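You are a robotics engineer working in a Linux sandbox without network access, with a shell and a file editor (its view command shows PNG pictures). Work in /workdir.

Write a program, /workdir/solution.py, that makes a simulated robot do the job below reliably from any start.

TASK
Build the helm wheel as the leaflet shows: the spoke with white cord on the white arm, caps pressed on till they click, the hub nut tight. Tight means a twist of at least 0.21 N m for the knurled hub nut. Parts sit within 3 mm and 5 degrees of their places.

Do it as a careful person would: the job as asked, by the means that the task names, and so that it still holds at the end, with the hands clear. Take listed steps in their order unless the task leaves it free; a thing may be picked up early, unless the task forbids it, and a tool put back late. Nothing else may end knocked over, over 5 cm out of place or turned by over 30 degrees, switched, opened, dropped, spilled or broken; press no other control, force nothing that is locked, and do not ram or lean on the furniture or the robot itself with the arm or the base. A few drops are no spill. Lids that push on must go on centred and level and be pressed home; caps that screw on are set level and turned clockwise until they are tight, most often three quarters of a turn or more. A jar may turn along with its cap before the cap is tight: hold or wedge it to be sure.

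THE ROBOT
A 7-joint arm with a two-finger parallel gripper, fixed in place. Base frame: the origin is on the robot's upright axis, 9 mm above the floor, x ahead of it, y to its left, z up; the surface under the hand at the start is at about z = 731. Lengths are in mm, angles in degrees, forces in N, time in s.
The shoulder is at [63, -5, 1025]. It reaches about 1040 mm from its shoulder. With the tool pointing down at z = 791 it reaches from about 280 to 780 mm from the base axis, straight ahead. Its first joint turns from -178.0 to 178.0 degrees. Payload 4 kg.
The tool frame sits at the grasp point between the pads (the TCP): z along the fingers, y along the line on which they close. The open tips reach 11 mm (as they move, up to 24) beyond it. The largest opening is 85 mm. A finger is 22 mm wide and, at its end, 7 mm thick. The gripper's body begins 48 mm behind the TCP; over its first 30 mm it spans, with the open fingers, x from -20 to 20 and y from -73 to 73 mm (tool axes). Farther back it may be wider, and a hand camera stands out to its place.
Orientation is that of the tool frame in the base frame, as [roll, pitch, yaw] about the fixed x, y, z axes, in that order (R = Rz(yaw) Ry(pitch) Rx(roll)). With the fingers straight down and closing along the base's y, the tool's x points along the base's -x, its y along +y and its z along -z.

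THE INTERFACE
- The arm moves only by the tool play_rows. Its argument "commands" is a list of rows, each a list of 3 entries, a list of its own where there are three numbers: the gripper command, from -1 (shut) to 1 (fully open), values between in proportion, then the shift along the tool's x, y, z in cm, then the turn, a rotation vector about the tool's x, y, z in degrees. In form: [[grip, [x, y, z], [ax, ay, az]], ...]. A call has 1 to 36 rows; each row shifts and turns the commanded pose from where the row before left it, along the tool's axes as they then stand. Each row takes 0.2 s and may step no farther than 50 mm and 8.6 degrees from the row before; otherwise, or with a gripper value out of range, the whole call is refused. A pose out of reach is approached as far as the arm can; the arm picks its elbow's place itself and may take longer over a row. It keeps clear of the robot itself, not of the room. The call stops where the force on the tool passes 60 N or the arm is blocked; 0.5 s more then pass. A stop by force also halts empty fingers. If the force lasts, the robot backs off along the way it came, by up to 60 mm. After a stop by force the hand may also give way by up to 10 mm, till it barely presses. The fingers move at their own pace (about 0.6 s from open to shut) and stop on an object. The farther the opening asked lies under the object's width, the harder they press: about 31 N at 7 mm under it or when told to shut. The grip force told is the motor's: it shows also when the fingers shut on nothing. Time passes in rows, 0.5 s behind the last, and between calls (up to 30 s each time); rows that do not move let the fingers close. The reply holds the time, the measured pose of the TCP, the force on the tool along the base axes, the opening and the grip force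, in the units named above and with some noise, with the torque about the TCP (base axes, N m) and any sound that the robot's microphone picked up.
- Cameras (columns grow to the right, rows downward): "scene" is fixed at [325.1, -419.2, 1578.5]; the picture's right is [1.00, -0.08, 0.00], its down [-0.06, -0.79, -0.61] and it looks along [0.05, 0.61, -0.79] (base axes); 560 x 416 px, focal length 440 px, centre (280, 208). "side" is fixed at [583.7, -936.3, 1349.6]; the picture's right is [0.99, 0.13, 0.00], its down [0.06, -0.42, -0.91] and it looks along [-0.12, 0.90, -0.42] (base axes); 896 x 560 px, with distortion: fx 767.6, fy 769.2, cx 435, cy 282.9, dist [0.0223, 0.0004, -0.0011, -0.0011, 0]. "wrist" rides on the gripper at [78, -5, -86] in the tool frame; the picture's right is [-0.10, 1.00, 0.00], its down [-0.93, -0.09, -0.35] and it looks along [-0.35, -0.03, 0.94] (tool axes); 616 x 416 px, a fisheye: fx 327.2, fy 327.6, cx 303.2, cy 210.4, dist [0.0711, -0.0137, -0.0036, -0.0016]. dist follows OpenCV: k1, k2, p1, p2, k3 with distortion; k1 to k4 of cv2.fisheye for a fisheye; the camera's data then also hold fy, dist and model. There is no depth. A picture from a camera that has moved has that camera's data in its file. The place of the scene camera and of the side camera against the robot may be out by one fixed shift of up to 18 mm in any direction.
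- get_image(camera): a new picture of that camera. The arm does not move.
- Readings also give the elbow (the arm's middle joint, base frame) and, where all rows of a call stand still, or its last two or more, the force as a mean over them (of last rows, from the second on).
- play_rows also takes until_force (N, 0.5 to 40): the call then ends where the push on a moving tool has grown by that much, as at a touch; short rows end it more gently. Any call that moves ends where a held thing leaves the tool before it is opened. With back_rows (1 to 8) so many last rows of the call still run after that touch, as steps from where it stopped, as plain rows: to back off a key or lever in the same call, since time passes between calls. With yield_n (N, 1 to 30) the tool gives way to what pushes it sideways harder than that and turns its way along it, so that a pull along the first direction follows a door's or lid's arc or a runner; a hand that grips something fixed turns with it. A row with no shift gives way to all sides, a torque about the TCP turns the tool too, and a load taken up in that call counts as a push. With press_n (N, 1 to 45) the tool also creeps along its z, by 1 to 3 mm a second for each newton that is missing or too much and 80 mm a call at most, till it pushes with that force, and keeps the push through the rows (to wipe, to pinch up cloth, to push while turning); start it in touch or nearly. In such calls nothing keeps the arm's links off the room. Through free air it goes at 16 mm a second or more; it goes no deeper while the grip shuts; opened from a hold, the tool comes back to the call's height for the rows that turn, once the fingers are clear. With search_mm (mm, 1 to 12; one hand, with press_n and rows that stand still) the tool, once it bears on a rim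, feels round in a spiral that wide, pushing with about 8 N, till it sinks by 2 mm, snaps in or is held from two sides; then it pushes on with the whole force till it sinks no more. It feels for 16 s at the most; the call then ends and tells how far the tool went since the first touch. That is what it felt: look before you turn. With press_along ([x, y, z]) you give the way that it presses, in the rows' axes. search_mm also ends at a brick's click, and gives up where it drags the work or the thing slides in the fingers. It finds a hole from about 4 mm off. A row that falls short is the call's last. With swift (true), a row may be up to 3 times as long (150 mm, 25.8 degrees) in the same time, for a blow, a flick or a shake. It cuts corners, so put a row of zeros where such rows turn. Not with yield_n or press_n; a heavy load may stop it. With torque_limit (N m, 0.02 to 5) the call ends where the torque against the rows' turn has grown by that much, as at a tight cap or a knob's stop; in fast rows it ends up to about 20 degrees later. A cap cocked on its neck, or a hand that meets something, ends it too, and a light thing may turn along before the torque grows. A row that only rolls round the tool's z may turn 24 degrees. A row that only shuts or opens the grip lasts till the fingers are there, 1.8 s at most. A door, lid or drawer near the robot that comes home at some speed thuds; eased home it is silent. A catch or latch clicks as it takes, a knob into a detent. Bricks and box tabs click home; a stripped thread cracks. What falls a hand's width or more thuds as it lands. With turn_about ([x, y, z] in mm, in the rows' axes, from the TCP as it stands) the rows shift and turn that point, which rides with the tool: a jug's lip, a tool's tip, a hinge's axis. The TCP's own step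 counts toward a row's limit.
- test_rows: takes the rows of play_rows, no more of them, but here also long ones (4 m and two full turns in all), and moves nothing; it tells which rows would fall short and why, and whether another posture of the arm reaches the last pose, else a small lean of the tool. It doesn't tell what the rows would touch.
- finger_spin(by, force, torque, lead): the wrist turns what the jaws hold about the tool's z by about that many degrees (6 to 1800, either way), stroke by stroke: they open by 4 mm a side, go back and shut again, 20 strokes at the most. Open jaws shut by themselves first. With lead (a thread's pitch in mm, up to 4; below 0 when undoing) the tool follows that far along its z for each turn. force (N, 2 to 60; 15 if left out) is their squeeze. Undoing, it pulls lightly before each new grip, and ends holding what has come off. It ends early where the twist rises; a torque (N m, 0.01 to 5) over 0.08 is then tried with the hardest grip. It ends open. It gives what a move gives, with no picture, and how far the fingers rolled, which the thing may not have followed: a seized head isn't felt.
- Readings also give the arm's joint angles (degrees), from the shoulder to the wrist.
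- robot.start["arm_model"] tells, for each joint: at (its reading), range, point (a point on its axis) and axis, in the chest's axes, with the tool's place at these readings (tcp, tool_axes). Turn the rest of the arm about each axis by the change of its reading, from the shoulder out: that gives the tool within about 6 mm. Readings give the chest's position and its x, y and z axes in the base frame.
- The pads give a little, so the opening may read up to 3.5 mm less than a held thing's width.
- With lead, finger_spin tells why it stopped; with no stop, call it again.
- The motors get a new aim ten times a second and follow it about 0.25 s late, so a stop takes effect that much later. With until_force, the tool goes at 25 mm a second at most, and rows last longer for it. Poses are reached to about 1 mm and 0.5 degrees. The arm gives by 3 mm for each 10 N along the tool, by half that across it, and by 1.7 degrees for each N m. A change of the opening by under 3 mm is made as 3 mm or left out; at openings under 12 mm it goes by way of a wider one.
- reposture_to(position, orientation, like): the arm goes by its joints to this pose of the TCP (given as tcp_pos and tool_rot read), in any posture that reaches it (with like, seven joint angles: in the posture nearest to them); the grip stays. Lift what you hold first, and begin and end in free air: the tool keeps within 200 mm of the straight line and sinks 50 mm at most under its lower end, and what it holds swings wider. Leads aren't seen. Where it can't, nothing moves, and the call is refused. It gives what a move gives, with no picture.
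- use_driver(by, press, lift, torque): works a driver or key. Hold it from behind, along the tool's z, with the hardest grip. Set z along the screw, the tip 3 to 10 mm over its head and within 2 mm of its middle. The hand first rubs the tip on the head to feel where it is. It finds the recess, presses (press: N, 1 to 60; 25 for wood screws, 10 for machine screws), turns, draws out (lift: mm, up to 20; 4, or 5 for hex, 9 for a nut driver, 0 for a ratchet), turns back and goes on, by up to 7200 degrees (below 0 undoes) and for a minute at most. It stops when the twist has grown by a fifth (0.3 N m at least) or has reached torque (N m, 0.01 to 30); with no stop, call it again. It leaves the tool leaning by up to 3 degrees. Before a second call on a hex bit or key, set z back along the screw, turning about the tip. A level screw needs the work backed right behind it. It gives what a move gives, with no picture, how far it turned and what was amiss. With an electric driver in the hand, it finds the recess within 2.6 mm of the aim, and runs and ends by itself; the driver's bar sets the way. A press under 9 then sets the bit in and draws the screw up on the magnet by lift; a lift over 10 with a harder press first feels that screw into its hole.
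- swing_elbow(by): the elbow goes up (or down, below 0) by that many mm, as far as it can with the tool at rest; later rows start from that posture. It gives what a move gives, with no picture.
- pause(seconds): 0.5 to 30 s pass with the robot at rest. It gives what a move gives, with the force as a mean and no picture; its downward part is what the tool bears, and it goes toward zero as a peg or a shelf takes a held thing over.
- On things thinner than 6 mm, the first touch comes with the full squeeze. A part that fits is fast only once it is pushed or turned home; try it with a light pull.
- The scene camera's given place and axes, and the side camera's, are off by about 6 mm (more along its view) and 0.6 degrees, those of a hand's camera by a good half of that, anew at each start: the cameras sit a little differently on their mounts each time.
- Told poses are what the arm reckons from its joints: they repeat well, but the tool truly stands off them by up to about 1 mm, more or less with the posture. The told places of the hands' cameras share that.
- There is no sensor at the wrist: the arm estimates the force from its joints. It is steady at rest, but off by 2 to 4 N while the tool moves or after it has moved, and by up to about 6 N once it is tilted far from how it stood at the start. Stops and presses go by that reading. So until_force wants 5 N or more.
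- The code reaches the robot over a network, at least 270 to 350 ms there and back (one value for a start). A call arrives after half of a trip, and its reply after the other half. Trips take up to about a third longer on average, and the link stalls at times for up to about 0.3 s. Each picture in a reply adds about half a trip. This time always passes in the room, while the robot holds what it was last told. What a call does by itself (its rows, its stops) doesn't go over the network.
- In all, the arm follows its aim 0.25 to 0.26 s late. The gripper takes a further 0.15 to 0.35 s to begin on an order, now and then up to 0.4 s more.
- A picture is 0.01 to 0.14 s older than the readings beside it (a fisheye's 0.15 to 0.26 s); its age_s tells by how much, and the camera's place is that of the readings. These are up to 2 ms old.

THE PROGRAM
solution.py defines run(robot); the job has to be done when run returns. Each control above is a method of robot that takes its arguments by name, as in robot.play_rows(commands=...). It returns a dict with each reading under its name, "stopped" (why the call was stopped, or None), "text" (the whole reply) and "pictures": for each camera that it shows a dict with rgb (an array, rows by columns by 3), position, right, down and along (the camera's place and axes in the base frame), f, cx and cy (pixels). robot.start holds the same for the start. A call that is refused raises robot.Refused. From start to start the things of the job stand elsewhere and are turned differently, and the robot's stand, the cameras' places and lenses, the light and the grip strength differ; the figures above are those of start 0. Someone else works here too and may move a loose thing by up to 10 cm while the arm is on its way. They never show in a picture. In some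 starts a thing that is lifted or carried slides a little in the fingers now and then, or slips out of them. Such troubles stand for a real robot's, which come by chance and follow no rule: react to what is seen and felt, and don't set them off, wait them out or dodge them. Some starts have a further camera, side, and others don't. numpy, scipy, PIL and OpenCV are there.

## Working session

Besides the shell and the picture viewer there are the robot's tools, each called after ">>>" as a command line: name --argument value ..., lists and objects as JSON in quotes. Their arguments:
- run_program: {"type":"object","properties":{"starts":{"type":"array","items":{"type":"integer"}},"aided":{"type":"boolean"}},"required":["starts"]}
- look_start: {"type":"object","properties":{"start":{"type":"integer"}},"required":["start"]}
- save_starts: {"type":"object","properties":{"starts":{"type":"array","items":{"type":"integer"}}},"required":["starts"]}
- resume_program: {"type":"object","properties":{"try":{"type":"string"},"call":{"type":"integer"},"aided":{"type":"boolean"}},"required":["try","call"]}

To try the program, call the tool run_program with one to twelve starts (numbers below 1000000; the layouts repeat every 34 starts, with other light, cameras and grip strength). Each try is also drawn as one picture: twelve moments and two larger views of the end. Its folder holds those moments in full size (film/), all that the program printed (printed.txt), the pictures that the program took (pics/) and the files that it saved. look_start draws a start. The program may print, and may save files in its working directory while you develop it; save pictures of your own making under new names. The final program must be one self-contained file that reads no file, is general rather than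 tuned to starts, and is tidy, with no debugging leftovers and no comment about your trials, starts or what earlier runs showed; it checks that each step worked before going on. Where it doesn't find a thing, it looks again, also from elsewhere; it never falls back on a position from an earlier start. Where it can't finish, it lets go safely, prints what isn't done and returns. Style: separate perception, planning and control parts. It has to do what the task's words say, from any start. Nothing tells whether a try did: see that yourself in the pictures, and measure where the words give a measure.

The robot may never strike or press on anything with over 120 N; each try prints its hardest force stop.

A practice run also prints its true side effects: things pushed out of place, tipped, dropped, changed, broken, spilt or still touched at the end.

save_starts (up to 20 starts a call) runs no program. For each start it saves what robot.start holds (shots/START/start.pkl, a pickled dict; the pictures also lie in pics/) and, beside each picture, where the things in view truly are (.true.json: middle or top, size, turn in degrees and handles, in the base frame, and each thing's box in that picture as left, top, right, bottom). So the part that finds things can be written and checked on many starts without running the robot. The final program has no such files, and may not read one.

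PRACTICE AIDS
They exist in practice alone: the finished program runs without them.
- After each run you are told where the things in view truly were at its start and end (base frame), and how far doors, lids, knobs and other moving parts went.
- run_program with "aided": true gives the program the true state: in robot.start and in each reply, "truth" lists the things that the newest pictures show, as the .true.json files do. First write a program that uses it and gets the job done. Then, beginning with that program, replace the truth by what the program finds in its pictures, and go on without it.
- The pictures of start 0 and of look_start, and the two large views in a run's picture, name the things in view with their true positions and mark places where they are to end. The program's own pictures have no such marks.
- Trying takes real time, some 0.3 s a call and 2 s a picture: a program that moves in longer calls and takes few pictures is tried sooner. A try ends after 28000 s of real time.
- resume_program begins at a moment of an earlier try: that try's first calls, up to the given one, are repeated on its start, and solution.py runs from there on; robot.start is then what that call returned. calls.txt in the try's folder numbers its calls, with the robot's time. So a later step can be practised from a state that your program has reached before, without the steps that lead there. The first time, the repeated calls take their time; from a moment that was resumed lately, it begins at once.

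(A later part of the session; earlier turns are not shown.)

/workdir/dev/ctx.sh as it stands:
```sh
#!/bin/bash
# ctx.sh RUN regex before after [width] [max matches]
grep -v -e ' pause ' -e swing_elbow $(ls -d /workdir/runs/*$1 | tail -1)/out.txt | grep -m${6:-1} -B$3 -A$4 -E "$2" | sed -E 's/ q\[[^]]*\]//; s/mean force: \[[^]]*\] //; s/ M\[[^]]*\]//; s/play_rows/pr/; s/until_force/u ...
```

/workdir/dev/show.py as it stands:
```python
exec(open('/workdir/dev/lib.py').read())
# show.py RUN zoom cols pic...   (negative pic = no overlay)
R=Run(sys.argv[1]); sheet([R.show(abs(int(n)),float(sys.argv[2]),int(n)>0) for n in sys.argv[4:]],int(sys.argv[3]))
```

>>> run_program --starts '[28,36,18,40,1,3,4,8,9,12,13,14]' --aided true

```text
start 28: the program ran to its end; ended at 2034 s after 822 calls; force stops 0; side effects: none; picture: runs/017_start28/film.png
truly, at the start (base frame, mm): wheel frame middle [404.0, 363.0, 770.0], turned -169.0 degrees; king spoke middle [538.0, 89.0, 753.0], turned 127.0 degrees; spoke middle [25.0, 568.0, 753.0], turned -62.0 degrees; spoke middle [103.0, 564.0, 753.0], turned -64.0 degrees; spoke middle [161.0, 597.0, 753.0], turned -67.0 degrees; spoke middle [374.0, 734.0, 753.0], turned 115.0 degrees; spoke middle [282.0, 533.0, 753.0], turned 39.0 degrees; rim piece middle [479.0, 52.0, 753.0], turned -47.0 degrees; rim piece middle [210.0, 657.0, 753.0], turned 108.0 degrees; rim piece middle [574.0, 141.0, 753.0], turned -59.0 degrees; rim piece middle [617.0, 194.0, 753.0], turned -56.0 degrees; rim piece middle [694.0, 204.0, 753.0], turned -47.0 degrees; rim piece middle [785.0, 330.0, 753.0], turned 169.0 degrees; hub plate middle [763.0, 112.0, 751.0], turned -45.0 degrees; pin cap middle [675.0, 30.0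, 750.0], turned 101.0 degrees; pin cap middle [522.0, -29.0, 750.0], turned 124.0 degrees
truly, at the end (base frame, mm): wheel frame middle [391.0, 361.0, 770.0], turned -169.0 degrees; king spoke middle [281.0, 340.0, 757.0], turned -169.0 degrees; spoke middle [463.0, 277.0, 757.0], turned -49.0 degrees; spoke middle [500.0, 381.0, 757.0], turned 11.0 degrees; spoke middle [353.0, 256.0, 757.0], turned -109.0 degrees; spoke middle [318.0, 445.0, 757.0], turned 131.0 degrees; spoke middle [428.0, 466.0, 757.0], turned 71.0 degrees; rim piece middle [412.0, 246.0, 757.0], turned -169.0 degrees; rim piece middle [280.0, 400.0, 757.0], turned 71.0 degrees; rim piece middle [302.0, 285.0, 757.0], turned 130.0 degrees; rim piece middle [370.0, 476.0, 757.0], turned 11.0 degrees; rim piece middle [501.0, 322.0, 757.0], turned -109.0 degrees; rim piece middle [479.0, 437.0, 757.0], turned -50.0 degrees; hub plate middle [391.0, 361.0, 775.0], turned -20.0 degrees; pin cap middle [272.0, 338.0, 775.0], turned 143.0 degrees; pin cap middle [350.0, 247.0, 775.0], turned -157.0 degrees
the spoke does not lie as it did
test drop cap
test drop cap
test drop nut
test drop nut
test drop nut
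the wheel is built

start 36: the program ran to its end; ended at 2693 s after 1178 calls; force stops 0; side effects: none; picture: runs/017_start36/film.png
truly, at the start (base frame, mm): wheel frame middle [497.0, 53.0, 774.0], turned 101.0 degrees; king spoke middle [594.0, 314.0, 757.0], turned 89.0 degrees; spoke middle [296.0, 220.0, 757.0], turned 103.0 degrees; spoke middle [503.0, -310.0, 757.0], turned -72.0 degrees; spoke middle [443.0, 315.0, 757.0], turned -105.0 degrees; spoke middle [727.0, -305.0, 757.0], turned 11.0 degrees; spoke middle [498.0, 311.0, 757.0], turned -95.0 degrees; rim piece middle [344.0, -370.0, 757.0], turned -41.0 degrees; rim piece middle [570.0, -168.0, 757.0], turned 166.0 degrees; rim piece middle [441.0, -454.0, 757.0], turned -178.0 degrees; rim piece middle [360.0, 344.0, 757.0], turned -102.0 degrees; rim piece middle [574.0, -343.0, 757.0], turned -78.0 degrees; rim piece middle [697.0, 335.0, 757.0], turned 162.0 degrees; hub plate middle [558.0, -483.0, 755.0], turned -6.0 degrees; pin cap middle [514.0, -608.0, 754.0], turned -10.0 degrees; pin cap middle [360.0, -494.0, 754.0], turned -74.0 degrees
truly, at the end (base frame, mm): wheel frame middle [450.0, 41.0, 774.0], turned 102.0 degrees; king spoke middle [427.0, 150.0, 761.0], turned 102.0 degrees; spoke middle [367.0, -33.0, 761.0], turned -138.0 degrees; spoke middle [473.0, -68.0, 761.0], turned -78.0 degrees; spoke middle [344.0, 76.0, 761.0], turned 162.0 degrees; spoke middle [556.0, 8.0, 761.0], turned -18.0 degrees; spoke middle [533.0, 116.0, 761.0], turned 42.0 degrees; rim piece middle [564.0, 66.0, 761.0], turned -78.0 degrees; rim piece middle [414.0, -69.0, 761.0], turned 162.0 degrees; rim piece middle [529.0, -45.0, 761.0], turned -138.0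 degrees; rim piece middle [336.0, 17.0, 761.0], turned 102.0 degrees; rim piece middle [486.0, 152.0, 761.0], turned -18.0 degrees; rim piece middle [372.0, 128.0, 761.0], turned 42.0 degrees; hub plate middle [450.0, 42.0, 779.0], turned 51.0 degrees; pin cap middle [425.0, 160.0, 778.0], turned 2.0 degrees; pin cap middle [361.0, -40.0, 778.0], turned -4.0 degrees
20: the held thing left the tool; th
test drop cap
test drop nut
test drop nut
the fingers met something
the fingers met something
the fingers met something
the fingers met something
the fingers met something
not done: hub nut

start 18: the program ran to its end; ended at 2008 s after 828 calls; force stops 0; side effects: none; picture: runs/017_start18/film.png
truly, at the start (base frame, mm): wheel frame middle [474.0, 81.0, 763.0], turned 103.0 degrees; king spoke middle [414.0, 497.0, 746.0], turned -86.0 degrees; spoke middle [284.0, 424.0, 746.0], turned 85.0 degrees; spoke middle [327.0, 421.0, 746.0], turned -99.0 degrees; spoke middle [382.0, 408.0, 746.0], turned -86.0 degrees; spoke middle [423.0, -242.0, 746.0], turned -102.0 degrees; spoke middle [648.0, -225.0, 746.0], turned -180.0 degrees; rim piece middle [473.0, -384.0, 746.0], turned 106.0 degrees; rim piece middle [304.0, -248.0, 746.0], turned 100.0 degrees; rim piece middle [490.0, 385.0, 746.0], turned 125.0 degrees; rim piece middle [553.0, -375.0, 746.0], turned 95.0 degrees; rim piece middle [611.0, 454.0, 746.0], turned -80.0 degrees; rim piece middle [691.0, -369.0, 746.0], turned -75.0 degrees; hub plate middle [356.0, -446.0, 744.0], turned -180.0 degrees; pin cap middle [273.0, -43.0, 743.0], turned 30.0 degrees; pin cap middle [387.0, -167.0, 743.0], turned 33.0 degrees
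truly, at the end (base frame, mm): wheel frame middle [464.0, 94.0, 763.0], turned 103.0 degrees; king spoke middle [438.0, 202.0, 750.0], turned 103.0 degrees; spoke middle [489.0, -14.0, 750.0], turned -77.0 degrees; spoke middle [570.0, 62.0, 750.0], turned -17.0 degrees; spoke middle [357.0, 126.0, 750.0], turned 163.0 degrees; spoke middle [545.0, 170.0, 750.0], turned 43.0 degrees; spoke middle [383.0, 18.0, 750.0], turned -137.0 degrees; rim piece middle [429.0, -18.0, 750.0], turned 163.0 degrees; rim piece middle [543.0, 8.0, 750.0], turned -137.0 degrees; rim piece middle [384.0, 179.0, 750.0], turned 43.0 degrees; rim piece middle [350.0, 67.0, 750.0], turned 103.0 degrees; rim piece middle [578.0, 120.0, 750.0], turned -77.0 degrees; rim piece middle [498.0, 205.0, 750.0], turned -17.0 degrees; hub plate middle [463.0, 95.0, 768.0], turned -105.0 degrees; pin cap middle [580.0, 59.0, 767.0], turned 178.0 degrees; pin cap middle [348.0, 129.0, 767.0], turned 76.0 degrees
test drop cap
test drop nut
test drop nut
test drop nut
the wheel is built

start 40: the program ran to its end; ended at 2933 s after 1194 calls; force stops 0; side effects: none; picture: runs/017_start40/film.png
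truly, at the start (base frame, mm): wheel frame middle [349.0, 461.0, 759.0], turned -50.0 degrees; king spoke middle [193.0, 602.0, 742.0], turned -132.0 degrees; spoke middle [358.0, 198.0, 742.0], turned -132.0 degrees; spoke middle [757.0, 80.0, 742.0], turned 87.0 degrees; spoke middle [622.0, 13.0, 742.0], turned -30.0 degrees; spoke middle [680.0, 312.0, 742.0], turned -130.0 degrees; spoke middle [165.0, 373.0, 742.0], turned 116.0 degrees; rim piece middle [385.0, 58.0, 742.0], turned -45.0 degrees; rim piece middle [506.0, 155.0, 742.0], turned 65.0 degrees; rim piece middle [78.0, 540.0, 742.0], turned -59.0 degrees; rim piece middle [313.0, 808.0, 742.0], turned -38.0 degrees; rim piece middle [-15.0, 700.0, 742.0], turned -30.0 degrees; rim piece middle [201.0, 690.0, 742.0], turned -120.0 degrees; hub plate middle [665.0, 160.0, 740.0], turned -53.0 degrees; pin cap middle [245.0, 206.0, 739.0], turned -153.0 degrees; pin cap middle [505.0, -41.0, 739.0], turned 133.0 degrees
truly, at the end (base frame, mm): wheel frame middle [327.0, 453.0, 759.0], turned -49.0 degrees; king spoke middle [400.0, 369.0, 746.0], turned -49.0 degrees; spoke middle [291.0, 348.0, 746.0], turned -109.0 degrees; spoke middle [437.0, 475.0, 746.0], turned 11.0 degrees; spoke middle [254.0, 537.0, 746.0], turned 131.0 degrees; spoke middle [218.0, 432.0, 746.0], turned -169.0 degrees; spoke middle [363.0, 559.0, 746.0], turned 71.0 degrees; rim piece middle [305.0, 568.0, 746.0], turned 11.0 degrees; rim piece middle [437.0, 416.0, 746.0], turned -109.0 degrees; rim piece middle [239.0, 377.0, 746.0], turned 131.0 degrees; rim piece middle [350.0, 339.0, 746.0], turned -169.0 degrees; rim piece middle [217.0, 491.0, 746.0], turned 71.0 degrees; rim piece middle [416.0, 530.0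, 746.0], turned -49.0 degrees; hub plate middle [328.0, 454.0, 764.0], turned -4.0 degrees; pin cap middle [248.0, 545.0, 763.0], turned 113.0 degrees; pin cap middle [288.0, 339.0, 763.0], turned -156.0 degrees
3: the held thing left the tool; the
test drop cap
test drop cap
32: the held thing left the tool; th
9: the held thing left the tool; the
test drop nut
test drop nut
test drop nut
the wheel is built

start 1: the program ran to its end; ended at 2286 s after 945 calls; force stops 0; side effects: none; picture: runs/017_start1/film.png
truly, at the start (base frame, mm): wheel frame middle [316.0, 414.0, 765.0], turned 132.0 degrees; king spoke middle [290.0, 731.0, 748.0], turned 54.0 degrees; spoke middle [108.0, 339.0, 748.0], turned -43.0 degrees; spoke middle [510.0, 166.0, 748.0], turned -46.0 degrees; spoke middle [82.0, 541.0, 748.0], turned 46.0 degrees; spoke middle [700.0, 301.0, 748.0], turned 138.0 degrees; spoke middle [2.0, 641.0, 748.0], turned -32.0 degrees; rim piece middle [394.0, 95.0, 748.0], turned -50.0 degrees; rim piece middle [199.0, 548.0, 748.0], turned -141.0 degrees; rim piece middle [67.0, 806.0, 748.0], turned -72.0 degrees; rim piece middle [553.0, 212.0, 748.0], turned -37.0 degrees; rim piece middle [539.0, 291.0, 748.0], turned -29.0 degrees; rim piece middle [465.0, 125.0, 748.0], turned 136.0 degrees; hub plate middle [581.0, 41.0, 746.0], turned -144.0 degrees; pin cap middle [643.0, -21.0, 745.0], turned -107.0 degrees; pin cap middle [423.0, 289.0, 745.0], turned -117.0 degrees
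truly, at the end (base frame, mm): wheel frame middle [295.0, 433.0, 765.0], turned 132.0 degrees; king spoke middle [220.0, 516.0, 752.0], turned 132.0 degrees; spoke middle [260.0, 328.0, 752.0], turned -108.0 degrees; spoke middle [330.0, 539.0, 752.0], turned 71.0 degrees; spoke middle [368.0, 350.0, 752.0], turned -48.0 degrees; spoke middle [403.0, 456.0, 752.0], turned 12.0 degrees; spoke middle [185.0, 411.0, 752.0], turned -168.0 degrees; rim piece middle [271.0, 548.0, 752.0], turned 12.0 degrees; rim piece middle [183.0, 470.0, 752.0], turned 72.0 degrees; rim piece middle [382.0, 511.0, 752.0], turned -49.0 degrees; rim piece middle [208.0, 356.0, 752.0], turned 132.0 degrees; rim piece middle [318.0, 319.0, 752.0], turned -169.0 degrees; rim piece middle [405.0, 397.0, 752.0], turned -109.0 degrees; hub plate middle [294.0, 434.0, 770.0], turned -72.0 degrees; pin cap middle [413.0, 458.0, 769.0], turned -115.0 degrees; pin cap middle [176.0, 409.0, 769.0], turned -110.0 degrees
7: the held thing left the tool; the
14: the held thing left the tool; th
4: the held thing left the tool; the
test drop cap
test drop cap
test drop nut
test drop nut
test drop nut
the wheel is built

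start 3: the program ran to its end; ended at 2647 s after 1208 calls; force stops 0; side effects: none; picture: runs/017_start3/film.png
truly, at the start (base frame, mm): wheel frame middle [429.0, 424.0, 761.0], turned -67.0 degrees; king spoke middle [329.0, 615.0, 744.0], turned -147.0 degrees; spoke middle [72.0, 470.0, 744.0], turned -47.0 degrees; spoke middle [793.0, 143.0, 744.0], turned 23.0 degrees; spoke middle [328.0, 213.0, 744.0], turned -84.0 degrees; spoke middle [203.0, 682.0, 744.0], turned -58.0 degrees; spoke middle [69.0, 581.0, 744.0], turned 117.0 degrees; rim piece middle [191.0, 602.0, 744.0], turned 125.0 degrees; rim piece middle [477.0, 73.0, 744.0], turned -57.0 degrees; rim piece middle [533.0, 106.0, 744.0], turned -61.0 degrees; rim piece middle [574.0, 151.0, 744.0], turned -60.0 degrees; rim piece middle [482.0, 756.0, 744.0], turned 17.0 degrees; rim piece middle [639.0, 10.0, 744.0], turned 177.0 degrees; hub plate middle [797.0, 22.0, 742.0], turned 38.0 degrees; pin cap middle [506.0, -66.0, 741.0], turned 139.0 degrees; pin cap middle [731.0, 54.0, 741.0], turned 11.0 degrees
truly, at the end (base frame, mm): wheel frame middle [379.0, 409.0, 761.0], turned -65.0 degrees; king spoke middle [425.0, 308.0, 748.0], turned -65.0 degrees; spoke middle [268.0, 419.0, 748.0], turned 175.0 degrees; spoke middle [444.0, 500.0, 748.0], turned 55.0 degrees; spoke middle [315.0, 318.0, 748.0], turned -125.0 degrees; spoke middle [333.0, 510.0, 748.0], turned 115.0 degrees; spoke middle [490.0, 399.0, 748.0], turned -5.0 degrees; rim piece middle [284.0, 476.0, 748.0], turned 54.0 degrees; rim piece middle [273.0, 360.0, 748.0], turned 115.0 degrees; rim piece middle [390.0, 525.0, 748.0], turned -5.0 degrees; rim piece middle [368.0, 293.0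, 748.0], turned 175.0 degrees; rim piece middle [486.0, 457.0, 748.0], turned -65.0 degrees; rim piece middle [475.0, 342.0, 748.0], turned -125.0 degrees; hub plate middle [380.0, 409.0, 766.0], turned 94.0 degrees; pin cap middle [259.0, 420.0, 765.0], turned 127.0 degrees; pin cap middle [449.0, 508.0, 765.0], turned -69.0 degrees
the spoke does not lie as it did
test drop cap
test drop cap
test drop nut
the fingers met something
test drop nut
test drop nut
the fingers met something
the fingers met something
the fingers met something
the fingers met something
not done: hub nut

start 4: the program ran to its end; ended at 2639 s after 1058 calls; force stops 0; side effects: none; picture: runs/017_start4/film.png
truly, at the start (base frame, mm): wheel frame middle [387.0, 464.0, 775.0], turned 124.0 degrees; king spoke middle [169.0, 577.0, 758.0], turned 116.0 degrees; spoke middle [484.0, 219.0, 758.0], turned -118.0 degrees; spoke middle [95.0, 580.0, 758.0], turned -61.0 degrees; spoke middle [202.0, 624.0, 758.0], turned 120.0 degrees; spoke middle [236.0, 678.0, 758.0], turned -41.0 degrees; spoke middle [436.0, 762.0, 758.0], turned -133.0 degrees; rim piece middle [479.0, 8.0, 758.0], turned -52.0 degrees; rim piece middle [51.0, 517.0, 758.0], turned 109.0 degrees; rim piece middle [558.0, 87.0, 758.0], turned -29.0 degrees; rim piece middle [605.0, 132.0, 758.0], turned -54.0 degrees; rim piece middle [607.0, 252.0, 758.0], turned -70.0 degrees; rim piece middle [736.0, 213.0, 758.0], turned -88.0 degrees; hub plate middle [755.0, 33.0, 756.0], turned 93.0 degrees; pin cap middle [370.0, 127.0, 755.0], turned 41.0 degrees; pin cap middle [631.0, 29.0, 755.0], turned 163.0 degrees
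truly, at the end (base frame, mm): wheel frame middle [359.0, 463.0, 775.0], turned 124.0 degrees; king spoke middle [297.0, 555.0, 762.0], turned 124.0 degrees; spoke middle [422.0, 371.0, 762.0], turned -56.0 degrees; spoke middle [311.0, 363.0, 762.0], turned -116.0 degrees; spoke middle [470.0, 471.0, 762.0], turned 5.0 degrees; spoke middle [249.0, 454.0, 762.0], turned -175.0 degrees; spoke middle [408.0, 563.0, 762.0], turned 64.0 degrees; rim piece middle [350.0, 579.0, 762.0], turned 4.0 degrees; rim piece middle [254.0, 513.0, 762.0], turned 64.0 degrees; rim piece middle [263.0, 397.0, 762.0], turned 124.0 degrees; rim piece middle [368.0, 346.0, 762.0], turned -176.0 degrees; rim piece middle [464.0, 413.0, 762.0], turned -116.0 degrees; rim piece middle [456.0, 528.0, 762.0], turned -56.0 degrees; hub plate middle [359.0, 463.0, 780.0], turned 158.0 degrees; pin cap middle [299.0, 343.0, 779.0], turned 84.0 degrees; pin cap middle [427.0, 363.0, 780.0], turned -103.0 degrees
the spoke does not lie as it did
the fingers met something
test drop cap
test drop cap
test drop nut
the nut does not lie as it did
the nut does not lie as it did
test drop nut
test drop nut
not done: cap 3

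start 8: the program ran to its end; ended at 2501 s after 1039 calls; force stops 0; side effects: none; picture: runs/017_start8/film.png
truly, at the start (base frame, mm): wheel frame middle [417.0, 342.0, 773.0], turned -50.0 degrees; king spoke middle [567.0, 83.0, 756.0], turned 110.0 degrees; spoke middle [79.0, 476.0, 756.0], turned -56.0 degrees; spoke middle [130.0, 521.0, 756.0], turned -43.0 degrees; spoke middle [225.0, 427.0, 756.0], turned 38.0 degrees; spoke middle [208.0, 561.0, 756.0], turned 119.0 degrees; spoke middle [242.0, 672.0, 756.0], turned -44.0 degrees; rim piece middle [516.0, -17.0, 756.0], turned -42.0 degrees; rim piece middle [494.0, 566.0, 756.0], turned -37.0 degrees; rim piece middle [757.0, 261.0, 756.0], turned 43.0 degrees; rim piece middle [696.0, -6.0, 756.0], turned 81.0 degrees; rim piece middle [700.0, 116.0, 756.0], turned -53.0 degrees; rim piece middle [656.0, 298.0, 756.0], turned -121.0 degrees; hub plate middle [911.0, 158.0, 754.0], turned -9.0 degrees; pin cap middle [721.0, -116.0, 753.0], turned -165.0 degrees; pin cap middle [759.0, -144.0, 753.0], turned -39.0 degrees
truly, at the end (base frame, mm): wheel frame middle [386.0, 358.0, 773.0], turned -52.0 degrees; king spoke middle [454.0, 270.0, 760.0], turned -52.0 degrees; spoke middle [275.0, 342.0, 760.0], turned -172.0 degrees; spoke middle [496.0, 373.0, 760.0], turned 8.0 degrees; spoke middle [317.0, 446.0, 760.0], turned 128.0 degrees; spoke middle [344.0, 254.0, 760.0], turned -112.0 degrees; spoke middle [428.0, 461.0, 760.0], turned 68.0 degrees; rim piece middle [294.0, 286.0, 760.0], turned 128.0 degrees; rim piece middle [478.0, 429.0, 760.0], turned -52.0 degrees; rim piece middle [277.0, 401.0, 760.0], turned 68.0 degrees; rim piece middle [401.0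, 242.0, 760.0], turned -172.0 degrees; rim piece middle [370.0, 473.0, 760.0], turned 8.0 degrees; rim piece middle [494.0, 313.0, 760.0], turned -112.0 degrees; hub plate middle [385.0, 358.0, 778.0], turned 75.0 degrees; pin cap middle [340.0, 246.0, 778.0], turned -112.0 degrees; pin cap middle [312.0, 453.0, 778.0], turned -44.0 degrees
test drop cap
test drop cap
test drop nut
test drop nut
test drop nut
the wheel is built

start 9: the program ran to its end; ended at 2134 s after 861 calls; force stops 0; side effects: none; picture: runs/017_start9/film.png
truly, at the start (base frame, mm): wheel frame middle [386.0, 69.0, 759.0], turned 178.0 degrees; king spoke middle [729.0, 349.0, 742.0], turned -50.0 degrees; spoke middle [708.0, -364.0, 742.0], turned -100.0 degrees; spoke middle [375.0, 347.0, 742.0], turned -95.0 degrees; spoke middle [449.0, 400.0, 742.0], turned 89.0 degrees; spoke middle [334.0, 353.0, 742.0], turned 86.0 degrees; spoke middle [633.0, 155.0, 742.0], turned 81.0 degrees; rim piece middle [330.0, -531.0, 742.0], turned -156.0 degrees; rim piece middle [358.0, -292.0, 742.0], turned -88.0 degrees; rim piece middle [479.0, -342.0, 742.0], turned 174.0 degrees; rim piece middle [317.0, -189.0, 742.0], turned 10.0 degrees; rim piece middle [518.0, -229.0, 742.0], turned 90.0 degrees; rim piece middle [515.0, 326.0, 742.0], turned 101.0 degrees; hub plate middle [514.0, -547.0, 740.0], turned 174.0 degrees; pin cap middle [298.0, -296.0, 739.0], turned -172.0 degrees; pin cap middle [545.0, -298.0, 739.0], turned -91.0 degrees
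truly, at the end (base frame, mm): wheel frame middle [449.0, 99.0, 759.0], turned 179.0 degrees; king spoke middle [338.0, 101.0, 746.0], turned 179.0 degrees; spoke middle [560.0, 96.0, 746.0], turned -2.0 degrees; spoke middle [506.0, 194.0, 746.0], turned 59.0 degrees; spoke middle [391.0, 4.0, 746.0], turned -121.0 degrees; spoke middle [395.0, 196.0, 746.0], turned 119.0 degrees; spoke middle [502.0, 2.0, 746.0], turned -61.0 degrees; rim piece middle [549.0, 39.0, 746.0], turned -121.0 degrees; rim piece middle [551.0, 155.0, 746.0], turned -61.0 degrees; rim piece middle [446.0, -18.0, 746.0], turned 179.0 degrees; rim piece middle [350.0, 159.0, 746.0], turned 59.0 degrees; rim piece middle [346.0, 43.0, 746.0], turned 119.0 degrees; rim piece middle [451.0, 216.0, 746.0], turned -1.0 degrees; hub plate middle [449.0, 99.0, 764.0], turned -112.0 degrees; pin cap middle [328.0, 102.0, 764.0], turned -129.0 degrees; pin cap middle [570.0, 96.0, 764.0], turned 125.0 degrees
test drop cap
test drop cap
the cap 4 is not seen in its place
test drop nut
test drop nut
test drop nut
the wheel is built

start 12: the program ran to its end; ended at 2187 s after 980 calls; force stops 0; side effects: none; picture: runs/017_start12/film.png
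truly, at the start (base frame, mm): wheel frame middle [421.0, 62.0, 772.0], turned 91.0 degrees; king spoke middle [466.0, -214.0, 755.0], turned -93.0 degrees; spoke middle [474.0, 336.0, 755.0], turned -115.0 degrees; spoke middle [290.0, -309.0, 755.0], turned -101.0 degrees; spoke middle [407.0, 334.0, 755.0], turned 88.0 degrees; spoke middle [448.0, -410.0, 755.0], turned 75.0 degrees; spoke middle [613.0, 38.0, 755.0], turned 91.0 degrees; rim piece middle [346.0, 301.0, 755.0], turned 79.0 degrees; rim piece middle [610.0, 271.0, 755.0], turned 74.0 degrees; rim piece middle [345.0, -162.0, 755.0], turned -33.0 degrees; rim piece middle [376.0, -308.0, 755.0], turned -91.0 degrees; rim piece middle [690.0, -328.0, 755.0], turned 164.0 degrees; rim piece middle [272.0, 298.0, 755.0], turned 96.0 degrees; hub plate middle [555.0, -519.0, 753.0], turned -50.0 degrees; pin cap middle [372.0, -522.0, 752.0], turned 175.0 degrees; pin cap middle [303.0, -420.0, 752.0], turned -136.0 degrees
truly, at the end (base frame, mm): wheel frame middle [413.0, 50.0, 772.0], turned 89.0 degrees; king spoke middle [415.0, 161.0, 759.0], turned 89.0 degrees; spoke middle [318.0, 107.0, 759.0], turned 149.0 degrees; spoke middle [315.0, -5.0, 759.0], turned -151.0 degrees; spoke middle [510.0, 104.0, 759.0], turned 29.0 degrees; spoke middle [410.0, -62.0, 759.0], turned -91.0 degrees; spoke middle [508.0, -8.0, 759.0], turned -31.0 degrees; rim piece middle [356.0, 151.0, 759.0], turned 28.0 degrees; rim piece middle [473.0, 150.0, 759.0], turned -31.0 degrees; rim piece middle [529.0, 48.0, 759.0], turned -92.0 degrees; rim piece middle [352.0, -50.0, 759.0], turned 149.0 degrees; rim piece middle [469.0, -53.0, 759.0], turned -151.0 degrees; rim piece middle [296.0, 51.0, 759.0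], turned 89.0 degrees; hub plate middle [412.0, 49.0, 777.0], turned -14.0 degrees; pin cap middle [309.0, 112.0, 776.0], turned -126.0 degrees; pin cap middle [531.0, 104.0, 776.0], turned 121.0 degrees
the rim does not lie as it did
test drop cap
the cap 2 is not felt on its pin
test drop cap
test drop nut
the fingers met something
the fingers met something
not done: cap 6, hub nut

start 13: the program ran to its end; ended at 2867 s after 1213 calls; force stops 0; side effects: none; picture: runs/017_start13/film.png
truly, at the start (base frame, mm): wheel frame middle [267.0, 441.0, 766.0], turned -59.0 degrees; king spoke middle [24.0, 652.0, 749.0], turned -41.0 degrees; spoke middle [-151.0, 537.0, 749.0], turned 150.0 degrees; spoke middle [508.0, 253.0, 749.0], turned 148.0 degrees; spoke middle [471.0, 177.0, 749.0], turned -65.0 degrees; spoke middle [555.0, 402.0, 749.0], turned -32.0 degrees; spoke middle [95.0, 810.0, 749.0], turned 129.0 degrees; rim piece middle [293.0, 175.0, 749.0], turned 141.0 degrees; rim piece middle [74.0, 469.0, 749.0], turned -141.0 degrees; rim piece middle [634.0, 29.0, 749.0], turned 47.0 degrees; rim piece middle [-51.0, 605.0, 749.0], turned 124.0 degrees; rim piece middle [83.0, 666.0, 749.0], turned 156.0 degrees; rim piece middle [717.0, 514.0, 749.0], turned 81.0 degrees; hub plate middle [681.0, 193.0, 747.0], turned 165.0 degrees; pin cap middle [366.0, 225.0, 746.0], turned 4.0 degrees; pin cap middle [371.0, 112.0, 746.0], turned 122.0 degrees
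truly, at the end (base frame, mm): wheel frame middle [246.0, 457.0, 766.0], turned -59.0 degrees; king spoke middle [303.0, 361.0, 753.0], turned -59.0 degrees; spoke middle [300.0, 554.0, 753.0], turned 61.0 degrees; spoke middle [192.0, 360.0, 753.0], turned -119.0 degrees; spoke middle [357.0, 459.0, 753.0], turned 1.0 degrees; spoke middle [189.0, 552.0, 753.0], turned 121.0 degrees; spoke middle [135.0, 455.0, 753.0], turned -179.0 degrees; rim piece middle [348.0, 400.0, 753.0], turned -119.0 degrees; rim piece middle [346.0, 517.0, 753.0], turned -59.0 degrees; rim piece middle [248.0, 340.0, 753.0], turned -179.0 degrees; rim piece middle [144.0, 513.0, 753.0], turned 61.0 degrees; rim piece middle [146.0, 397.0, 753.0], turned 121.0 degrees; rim piece middle [244.0, 573.0, 753.0], turned 1.0 degrees; hub plate middle [247.0, 457.0, 771.0], turned -153.0 degrees; pin cap middle [305.0, 562.0, 770.0], turned 66.0 degrees; pin cap middle [187.0, 351.0, 770.0], turned 168.0 degrees
the wheel frame has moved
7: the held thing left the tool; the
test drop cap
14: the held thing left the tool; th
test drop nut
29: the held thing left the tool; th
test drop nut
the fingers met something
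the fingers missed the nut
test drop nut
the nut does not lie as it did
the nut does not lie as it did
the wheel is built

start 14: the program ran to its end; ended at 2263 s after 945 calls; force stops 0; side effects: none; picture: runs/017_start14/film.png
truly, at the start (base frame, mm): wheel frame middle [328.0, 512.0, 762.0], turned -129.0 degrees; king spoke middle [170.0, 715.0, 745.0], turned -34.0 degrees; spoke middle [592.0, 274.0, 745.0], turned -25.0 degrees; spoke middle [24.0, 665.0, 745.0], turned 150.0 degrees; spoke middle [548.0, 226.0, 745.0], turned -29.0 degrees; spoke middle [119.0, 652.0, 745.0], turned -39.0 degrees; spoke middle [187.0, 761.0, 745.0], turned -37.0 degrees; rim piece middle [531.0, 400.0, 745.0], turned 45.0 degrees; rim piece middle [558.0, 140.0, 745.0], turned -57.0 degrees; rim piece middle [739.0, -12.0, 745.0], turned 123.0 degrees; rim piece middle [216.0, 837.0, 745.0], turned -32.0 degrees; rim piece middle [-69.0, 608.0, 745.0], turned -69.0 degrees; rim piece middle [814.0, 383.0, 745.0], turned 68.0 degrees; hub plate middle [747.0, 167.0, 743.0], turned -125.0 degrees; pin cap middle [555.0, 20.0, 742.0], turned 149.0 degrees; pin cap middle [512.0, 35.0, 742.0], turned 138.0 degrees
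truly, at the end (base frame, mm): wheel frame middle [262.0, 529.0, 762.0], turned -130.0 degrees; king spoke middle [191.0, 444.0, 749.0], turned -130.0 degrees; spoke middle [300.0, 425.0, 749.0], turned -70.0 degrees; spoke middle [152.0, 549.0, 749.0], turned 170.0 degrees; spoke middle [371.0, 510.0, 749.0], turned -10.0 degrees; spoke middle [224.0, 634.0, 749.0], turned 110.0 degrees; spoke middle [334.0, 615.0, 749.0], turned 50.0 degrees; rim piece middle [282.0, 644.0, 749.0], turned -10.0 degrees; rim piece middle [372.0, 569.0, 749.0], turned -70.0 degrees; rim piece middle [351.0, 454.0, 749.0], turned -130.0 degrees; rim piece middle [173.0, 605.0, 749.0], turned 50.0 degrees; rim piece middle [152.0, 490.0, 749.0], turned 110.0 degrees; rim piece middle [241.0, 415.0, 749.0], turned 171.0 degrees; hub plate middle [262.0, 530.0, 767.0], turned -58.0 degrees; pin cap middle [303.0, 416.0, 767.0], turned -130.0 degrees; pin cap middle [381.0, 508.0, 767.0], turned -82.0 degrees
the rim does not lie as it did
test drop cap
test drop cap
test drop nut
test drop nut
test drop nut
the fingers met something
the wheel is built
```

```bash
cd /workdir; for r in 36 3 12; do echo ==== $r; tac runs/017_start$r/out.txt | sed '/DROP nut/q' | tac | grep -E '== pick|traces|until_force=8|fit nut|shift_wheel|set_down|seat|loose|DROP' | sed -E 's/ q\[[^]]*\]//; s/ M\[[^]]*\]//; s/play_rows until_force=8.0//; s/stopped in row ([0-9]*).*/stop\1/' | cut -c1-150 | uniq | head -24; done; grep 'height cap' runs/017_start4/out.txt runs/017_start12/out.txt | cut -c10-
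```

```text
==== 36
   DBG DROP nut left 100 r 100
== SETBACK in seat test drop nut
   loose 1 nut!127@495,-18/-149 s0.80
== shift_wheel [-18.77  15.75   0.  ] (2159s)
#790  n=9 g=30 d=[0.0 0.0 45.0] | t1748.3 [462.9 31.0 812.8] [179.8 0.1 4.3] F[0.7 -0.9 2.5] gap29.9 gf0.0 
   traces nut pics 153 nut!130@495,-18/-150 s0.77 [495.23 -17.61 768.48 -34.23 126.34  16.51] maxq 0.79 91s
   loose 1 nut!130@495,-18/-150 s0.77
== pick grasp(nut!130@495,-18/-150 s0.77 -> None cost=141 open=36 polar=[ 441.   -2.  783. -148.   24.   -0.]) (2359s)
   fit nut pic 157 q 0.88 n 145 [-0.38 -0.23  0.45 -0.57  0.01 -0.48] 0.0s
#814  n=6 g=36 d=[0.0 0.0 28.0] | t1824.0 [503.9 -12.6 789.1] [179.6 -24.0 -148.8] F[0.3 -0.6 2.0] gap36.7 gf0.0 stop6
   traces nut pics 158 nut!128@496,-18/-150 s0.83 [495.66 -18.13 767.69 -34.67 124.53  18.76] maxq 0.83 4s
   loose 1 nut!128@496,-18/-150 s0.83
== shift_wheel [ 4.82 -5.75  0.  ] (2435s)
#833  n=9 g=30 d=[0.0 -0.1 45.0] | t1873.1 [447.3 44.9 812.6] [179.7 0.0 6.5] F[-0.2 -0.5 2.5] gap30.4 gf0.0 
   traces nut pics 163 nut!128@495,-18/-150 s0.75 [495.48 -17.85 767.73 -35.19 124.76  19.63] maxq 0.77 51s
   loose 1 nut!128@495,-18/-150 s0.75
== pick grasp(nut!128@495,-18/-150 s0.75 -> None cost=98 open=38 polar=[444.  -2. 782.  34.  -8.   2.]) (2552s)
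   fit nut pic 167 q 0.78 n 215 [-0.   -0.53 -0.02 -0.94  0.04 -0.75] 0.0s
#857  n=6 g=38 d=[0.0 0.0 28.0] | t1943.3 [504.8 -13.1 789.1] [-178.1 8.1 34.0] F[1.8 -1.5 2.7] gap37.6 gf0.0 stop6
   traces nut pics 168 nut!129@496,-18/-150 s0.82 [495.8  -18.02 767.56 -35.26 124.94  19.63] maxq 0.82 3s
   loose 1 nut!129@496,-18/-150 s0.82
== pick grasp(nut!129@496,-18/-150 s0.82 -> None cost=122 open=37 polar=[ 438.   -2.  781. -145.   -0.   -2.]) (2613s)
   fit nut pic 172 q 0.93 n 133 [-0.28  0.02  0.35 -0.77  0.03 -0.62] 0.0s
#877  n=6 g=37 d=[-0.1 0.0 28.0] | t1991.1 [499.0 -16.8 788.2] [178.2 -0.4 -146.7] F[0.0 -0.6 0.7] gap37.2 gf0.0 stop6
==== 3
   DBG DROP nut left 9 r 9
== SETBACK in seat test drop nut
   loose 1 nut!127@446,369/58 s0.76
== shift_wheel [-23.02   8.38   0.  ] (2731s)
#853  n=10 g=30 d=[0.0 -0.1 45.0] | t1883.7 [397.0 402.1 800.6] [-180.0 0.1 50.2] F[0.4 -1.8 0.2] gap29.9 gf0.0 
   loose 1 nut!127@446,369/55 s0.74
== pick grasp(nut!127@446,369/55 s0.74 -> None cost=117 open=36 polar=[ 524.   43.  769. -168.  -16.    0.]) (2828s)
   fit nut pic 165 q 0.82 n 161 [ 0.54 -0.43 -0.72 -0.25 -0.   -0.18] 0.0s
#878  n=6 g=36 d=[0.0 0.0 28.0] | t1936.5 [440.5 360.8 775.9] [-179.9 15.9 -125.0] F[0.4 -2.8 0.9] gap36.4 gf0.0 stop6
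   loose 0
   loose 1 nut!127@446,369/58 s0.78
   loose 1 nut!127@447,369/53 s0.74
== pick grasp(nut!127@447,369/53 s0.74 -> None cost=242 open=36 polar=[534.  44. 769.  10. -24.   0.]) (2968s)
   fit nut pic 188 q 0.93 n 58 [-1.52  0.24  2.01  0.4   0.    0.31] 0.0s
#955  n=6 g=36 d=[0.0 0.0 28.0] | t2104.1 [446.9 368.9 776.1] [179.9 24.0 52.7] F[0.3 -1.8 -1.8] gap36.0 gf0.0 stop6
   loose 1 nut!127@446,369/55 s0.80
== pick grasp(nut!127@446,369/55 s0.80 -> None cost=130 open=37 polar=[531.  44. 767.  11.   0.  -0.]) (3010s)
   fit nut pic 193 q 0.92 n 119 [-0.35  0.26  0.46  1.91  0.    1.44] 0.0s
#974  n=6 g=37 d=[0.0 0.0 28.0] | t2139.4 [445.0 366.8 775.1] [180.0 0.0 52.5] F[-0.8 -0.6 0.0] gap36.0 gf0.1 stop6
   loose 1 nut!127@446,369/57 s0.79
== pick grasp(nut!127@446,369/57 s0.79 -> None cost=150 open=36 polar=[ 526.   44.  768. -166.    8.   -0.]) (3048s)
   fit nut pic 198 q 0.71 n 168 [ 0.44  0.11 -0.59  1.87 -0.    1.41] 0.0s
#995  n=6 g=36 d=[0.0 0.0 28.0] | t2182.6 [442.9 364.6 775.3] [-179.6 -7.8 -125.1] F[-0.8 -2.0 -0.4] gap35.6 gf0.0 stop6
   loose 1 nut!127@446,369/56 s0.76
==== 12
   DBG DROP nut left 53 r 54
== SETBACK in seat test drop nut
   traces nut pics 107 nut!131@442,-20/-180 s0.86 [441.8  -19.77 766.5   -3.57 130.75   7.27] maxq 0.86 62s
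   loose 1 nut!131@442,-20/-180 s0.86
== shift_wheel [-15.75 -18.77   0.  ] (1879s)
#642  n=10 g=30 d=[0.0 0.0 45.1] | t1473.7 [422.2 62.7 811.4] [-179.9 0.2 9.7] F[-1.8 -1.4 3.2] gap29.9 gf0.2 
   loose 1 nut!90@439,-16/-73 s0.74
== pick grasp(nut!90@439,-16/-73 s0.74 -> None cost=47 open=33 polar=[392.  -3. 779. -86.  -0.   0.]) (2000s)
   fit nut pic 116 q 0.71 n 164 [ 0.    0.07  0.92  3.36  0.   -0.  ] 0.1s
#665  n=6 g=33 d=[0.1 0.0 28.0] | t1519.9 [451.5 -18.5 781.9] [179.9 0.0 -92.3] F[0.6 -1.8 1.4] gap32.8 gf0.1 stop6
   loose 1 nut!127@446,-17/179 s0.78
== shift_wheel [8.04 6.75 0.  ] (2035s)
#683  n=9 g=30 d=[-0.1 0.1 45.0] | t1558.4 [410.0 45.9 811.1] [179.8 0.2 7.5] F[0.1 -1.0 0.9] gap30.4 gf0.1 
   loose 1 nut!127@446,-17/180 s0.76
== pick grasp(nut!127@446,-17/180 s0.76 -> None cost=124 open=36 polar=[397.  -3. 780.   2. -24.  -0.]) (2112s)
   fit nut pic 126 q 0.87 n 159 [ 0.83  0.34 -1.1  -0.2  -0.   -0.15] 0.1s
#706  n=6 g=36 d=[0.0 0.0 28.0] | t1600.4 [458.8 -16.7 787.2] [179.8 23.9 -0.3] F[1.2 -0.4 3.0] gap36.3 gf0.2 stop6
   loose 1 nut!127@445,-17/-180 s0.77
   loose 0
   loose 1 nut!127@445,-18/-179 s0.74
   loose 1 nut!127@445,-18/-178 s0.78
   loose 0
   loose 1 nut!127@445,-18/180 s0.80
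   loose 1 nut!127@445,-18/-176 s0.75
start4/out.txt:   height cap 2 pics 80 4 q 0.38 None
start4/out.txt:   height cap 3 pics 80 4 q 0.48 -3.0
start4/out.txt:   height cap 4 pics 86 1 q 0.88 0.7
start4/out.txt:   height cap 2 pics 89 1 q 0.69 -0.4
start4/out.txt:   height cap 5 pics 92 1 q 0.97 1.0
start4/out.txt:   height cap 1 pics 95 1 q 0.78 0.3
start4/out.txt:   height cap 6 pics 97 4 q 0.30 None
start4/out.txt:   height cap 6 pics 113 1 q 0.76 1.1
start4/out.txt:   height cap 1 pics 203 4 q 0.81 -1.1
start4/out.txt:   height cap 2 pics 203 4 q 0.83 -1.7
start4/out.txt:   height cap 3 pics 203 4 q 0.43 None
start4/out.txt:   height cap 4 pics 203 4 q 0.77 -1.4
start4/out.txt:   height cap 5 pics 203 4 q 0.88 -2.6
start4/out.txt:   height cap 6 pics 203 4 q 0.89 -0.8
start12/out.txt:   height cap 3 pics 70 1 q 0.78 -0.8
start12/out.txt:   height cap 4 pics 74 1 q 0.85 -0.2
start12/out.txt:   height cap 1 pics 76 4 q 0.51 None
start12/out.txt:   height cap 2 pics 76 4 q 0.48 4.8
start12/out.txt:   height cap 1 pics 80 4 q 0.58 None
start12/out.txt:   height cap 2 pics 91 1 q 0.71 -0.1
start12/out.txt:   height cap 5 pics 94 1 q 0.78 0.7
start12/out.txt:   height cap 1 pics 97 1 q 0.77 -0.5
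start12/out.txt:   height cap 6 pics 99 4 q 0.47 6.9
start12/out.txt:   height cap 1 pics 211 4 q 0.84 -0.7
start12/out.txt:   height cap 2 pics 211 4 q 0.88 -1.3
start12/out.txt:   height cap 3 pics 211 4 q 0.75 -1.0
start12/out.txt:   height cap 4 pics 211 4 q 0.65 -2.7
start12/out.txt:   height cap 5 pics 211 4 q 0.86 -0.9
start12/out.txt:   height cap 6 pics 211 4 q 0.46 None
```

```bash
cd /workdir && dev/ctx.sh 017_start4 'height cap 3 pics 80' 1 12 200; echo; dev/ctx.sh 017_start12 'height cap 6 pics 99' 1 12 200; python3 dev/show.py 017_start4 1 2 -203 -206; cp tmp/a.png tmp/b.png; python3 dev/show.py 017_start12 1 2 -211 -214; python3 -c "
import cv2,numpy as np
cv2.imwrite('tmp/a.png',np.vstack([cv2.imread('tmp/b.png'),cv2.imread('tmp/a.png')]))"
```

```text
   height cap 2 pics 80 4 q 0.38 None
   height cap 3 pics 80 4 q 0.48 -3.0
   loose 7 plate@756,34/0 s0.93 nut@306,206/0 s0.88 cap@632,30/0 s0.97 cap@604,-21/0 s0.92 cap@492,151/-0 s0.89 cap@630,-106/0 s0.86 cap@355,189/0 s0.85
== press_cap cap 3 (1027s)
#413 pr n=9 g=0 d=[-32.0 -67.3 31.7] | t923.3 [306.8 354.1 835.9] [-179.9 -0.1 55.1] F[-0.4 0.1 -0.1] gap0.0 gf17.5 
#414 pr n=1 g=0 d=[0.0 0.0 0.0] | t924.3 [306.8 354.0 836.1] [-179.9 -0.1 55.1] F[-0.4 0.2 -0.1] gap0.0 gf17.7 
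#415 pr n=2 g=0 d=[0.0 0.0 19.0] | t925.7 [306.1 353.2 817.3] [-179.9 -0.1 55.1] F[-0.8 -1.3 0.0] gap0.0 gf17.4 
#416 pr uf=40 n=26 g=0 d=[0.0 -0.1 38.0] | t930.5 [306.6 354.1 810.4] [-179.8 0.3 55.1] F[-2.5 -1.1 1.0] gap0.0 gf17.7 stopped in row 20: the force on the tool changed by as much as was asked
#417 pr n=3 g=0 d=[0.0 0.0 -30.7] | t932.0 [307.0 353.7 841.2] [179.8 -0.1 55.1] F[-0.4 0.7 -1.0] gap0.0 gf17.4 
== press_cap cap 3 (1056s)
#418 pr n=6 g=0 d=[0.0 0.0 5.0] | t934.2 [306.9 353.7 835.5] [179.8 -0.1 55.1] F[-0.9 0.6 -0.1] gap0.0 gf17.7 
#419 pr n=1 g=0 d=[0.0 0.0 0.0] | t935.3 [306.9 353.7 835.6] [179.8 -0.1 55.1] F[-0.9 0.6 0.0] gap0.0 gf18.0 
#420 pr n=2 g=0 d=[0.0 0.0 19.0] | t936.5 [306.2 353.5 816.2] [179.8 0.0 55.1] F[-1.2 0.1 1.0] gap0.0 gf17.3 
#421 pr uf=40 n=12 g=0 d=[0.0 0.0 38.0] | t939.4 [306.7 354.3 810.6] [180.0 0.2 55.1] F[-2.1 -1.2 2.9] gap0.0 gf11.9 stopped in row 10: the force on the tool changed by as much as was asked

== find_fallen cap list [537.5 118.6 813.1] (1609s)
   height cap 6 pics 99 4 q 0.47 6.9
   loose 2 plate@557,-520/0 s0.97 nut@583,-93/-0 s0.80
== press_cap cap 6 (1609s)
#573 pr n=9 g=0 d=[-44.3 -74.1 29.0] | t1310.7 [527.4 123.4 832.8] [180.0 0.1 14.8] F[-1.2 -0.1 0.5] gap0.0 gf31.4 
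#574 pr n=1 g=0 d=[0.0 0.0 0.0] | t1311.8 [527.7 123.2 832.4] [-179.9 0.1 14.7] F[-1.2 -0.5 0.5] gap0.0 gf31.7 
#575 pr n=2 g=0 d=[0.0 0.0 19.0] | t1313.0 [527.2 122.9 813.1] [-179.9 0.2 14.7] F[-0.5 0.9 1.2] gap0.0 gf31.3 
#576 pr uf=40 n=26 g=0 d=[0.0 -0.1 38.0] | t1317.8 [527.3 123.3 807.5] [-180.0 -0.3 14.6] F[-2.4 0.2 3.9] gap0.0 gf31.6 stopped in row 20: the force on the tool changed by as much as was asked
#577 pr n=3 g=0 d=[0.0 0.0 -30.1] | t1319.2 [527.6 123.2 837.3] [-180.0 0.3 14.6] F[-2.2 -2.0 0.4] gap0.0 gf31.5 
== press_cap cap 6 (1642s)
#578 pr n=6 g=0 d=[0.0 0.0 5.0] | t1321.3 [527.5 123.0 831.9] [-180.0 0.3 14.6] F[-2.4 -1.0 1.2] gap0.0 gf31.4 
#579 pr n=1 g=0 d=[0.0 0.0 0.0] | t1322.4 [527.5 123.1 832.0] [179.9 0.3 14.6] F[-2.3 -1.1 1.1] gap0.0 gf31.0 
#580 pr n=2 g=0 d=[0.0 0.0 19.0] | t1323.6 [527.3 123.0 812.6] [179.9 0.3 14.6] F[0.5 -0.9 1.7] gap0.0 gf31.4 
#581 pr uf=40 n=12 g=0 d=[0.0 0.0 38.0] | t1326.4 [527.2 123.4 807.7] [-179.9 -0.1 14.5] F[-1.8 -1.1 5.6] gap0.0 gf31.6 stopped in row 10: the force on the tool changed by as much as was asked
```

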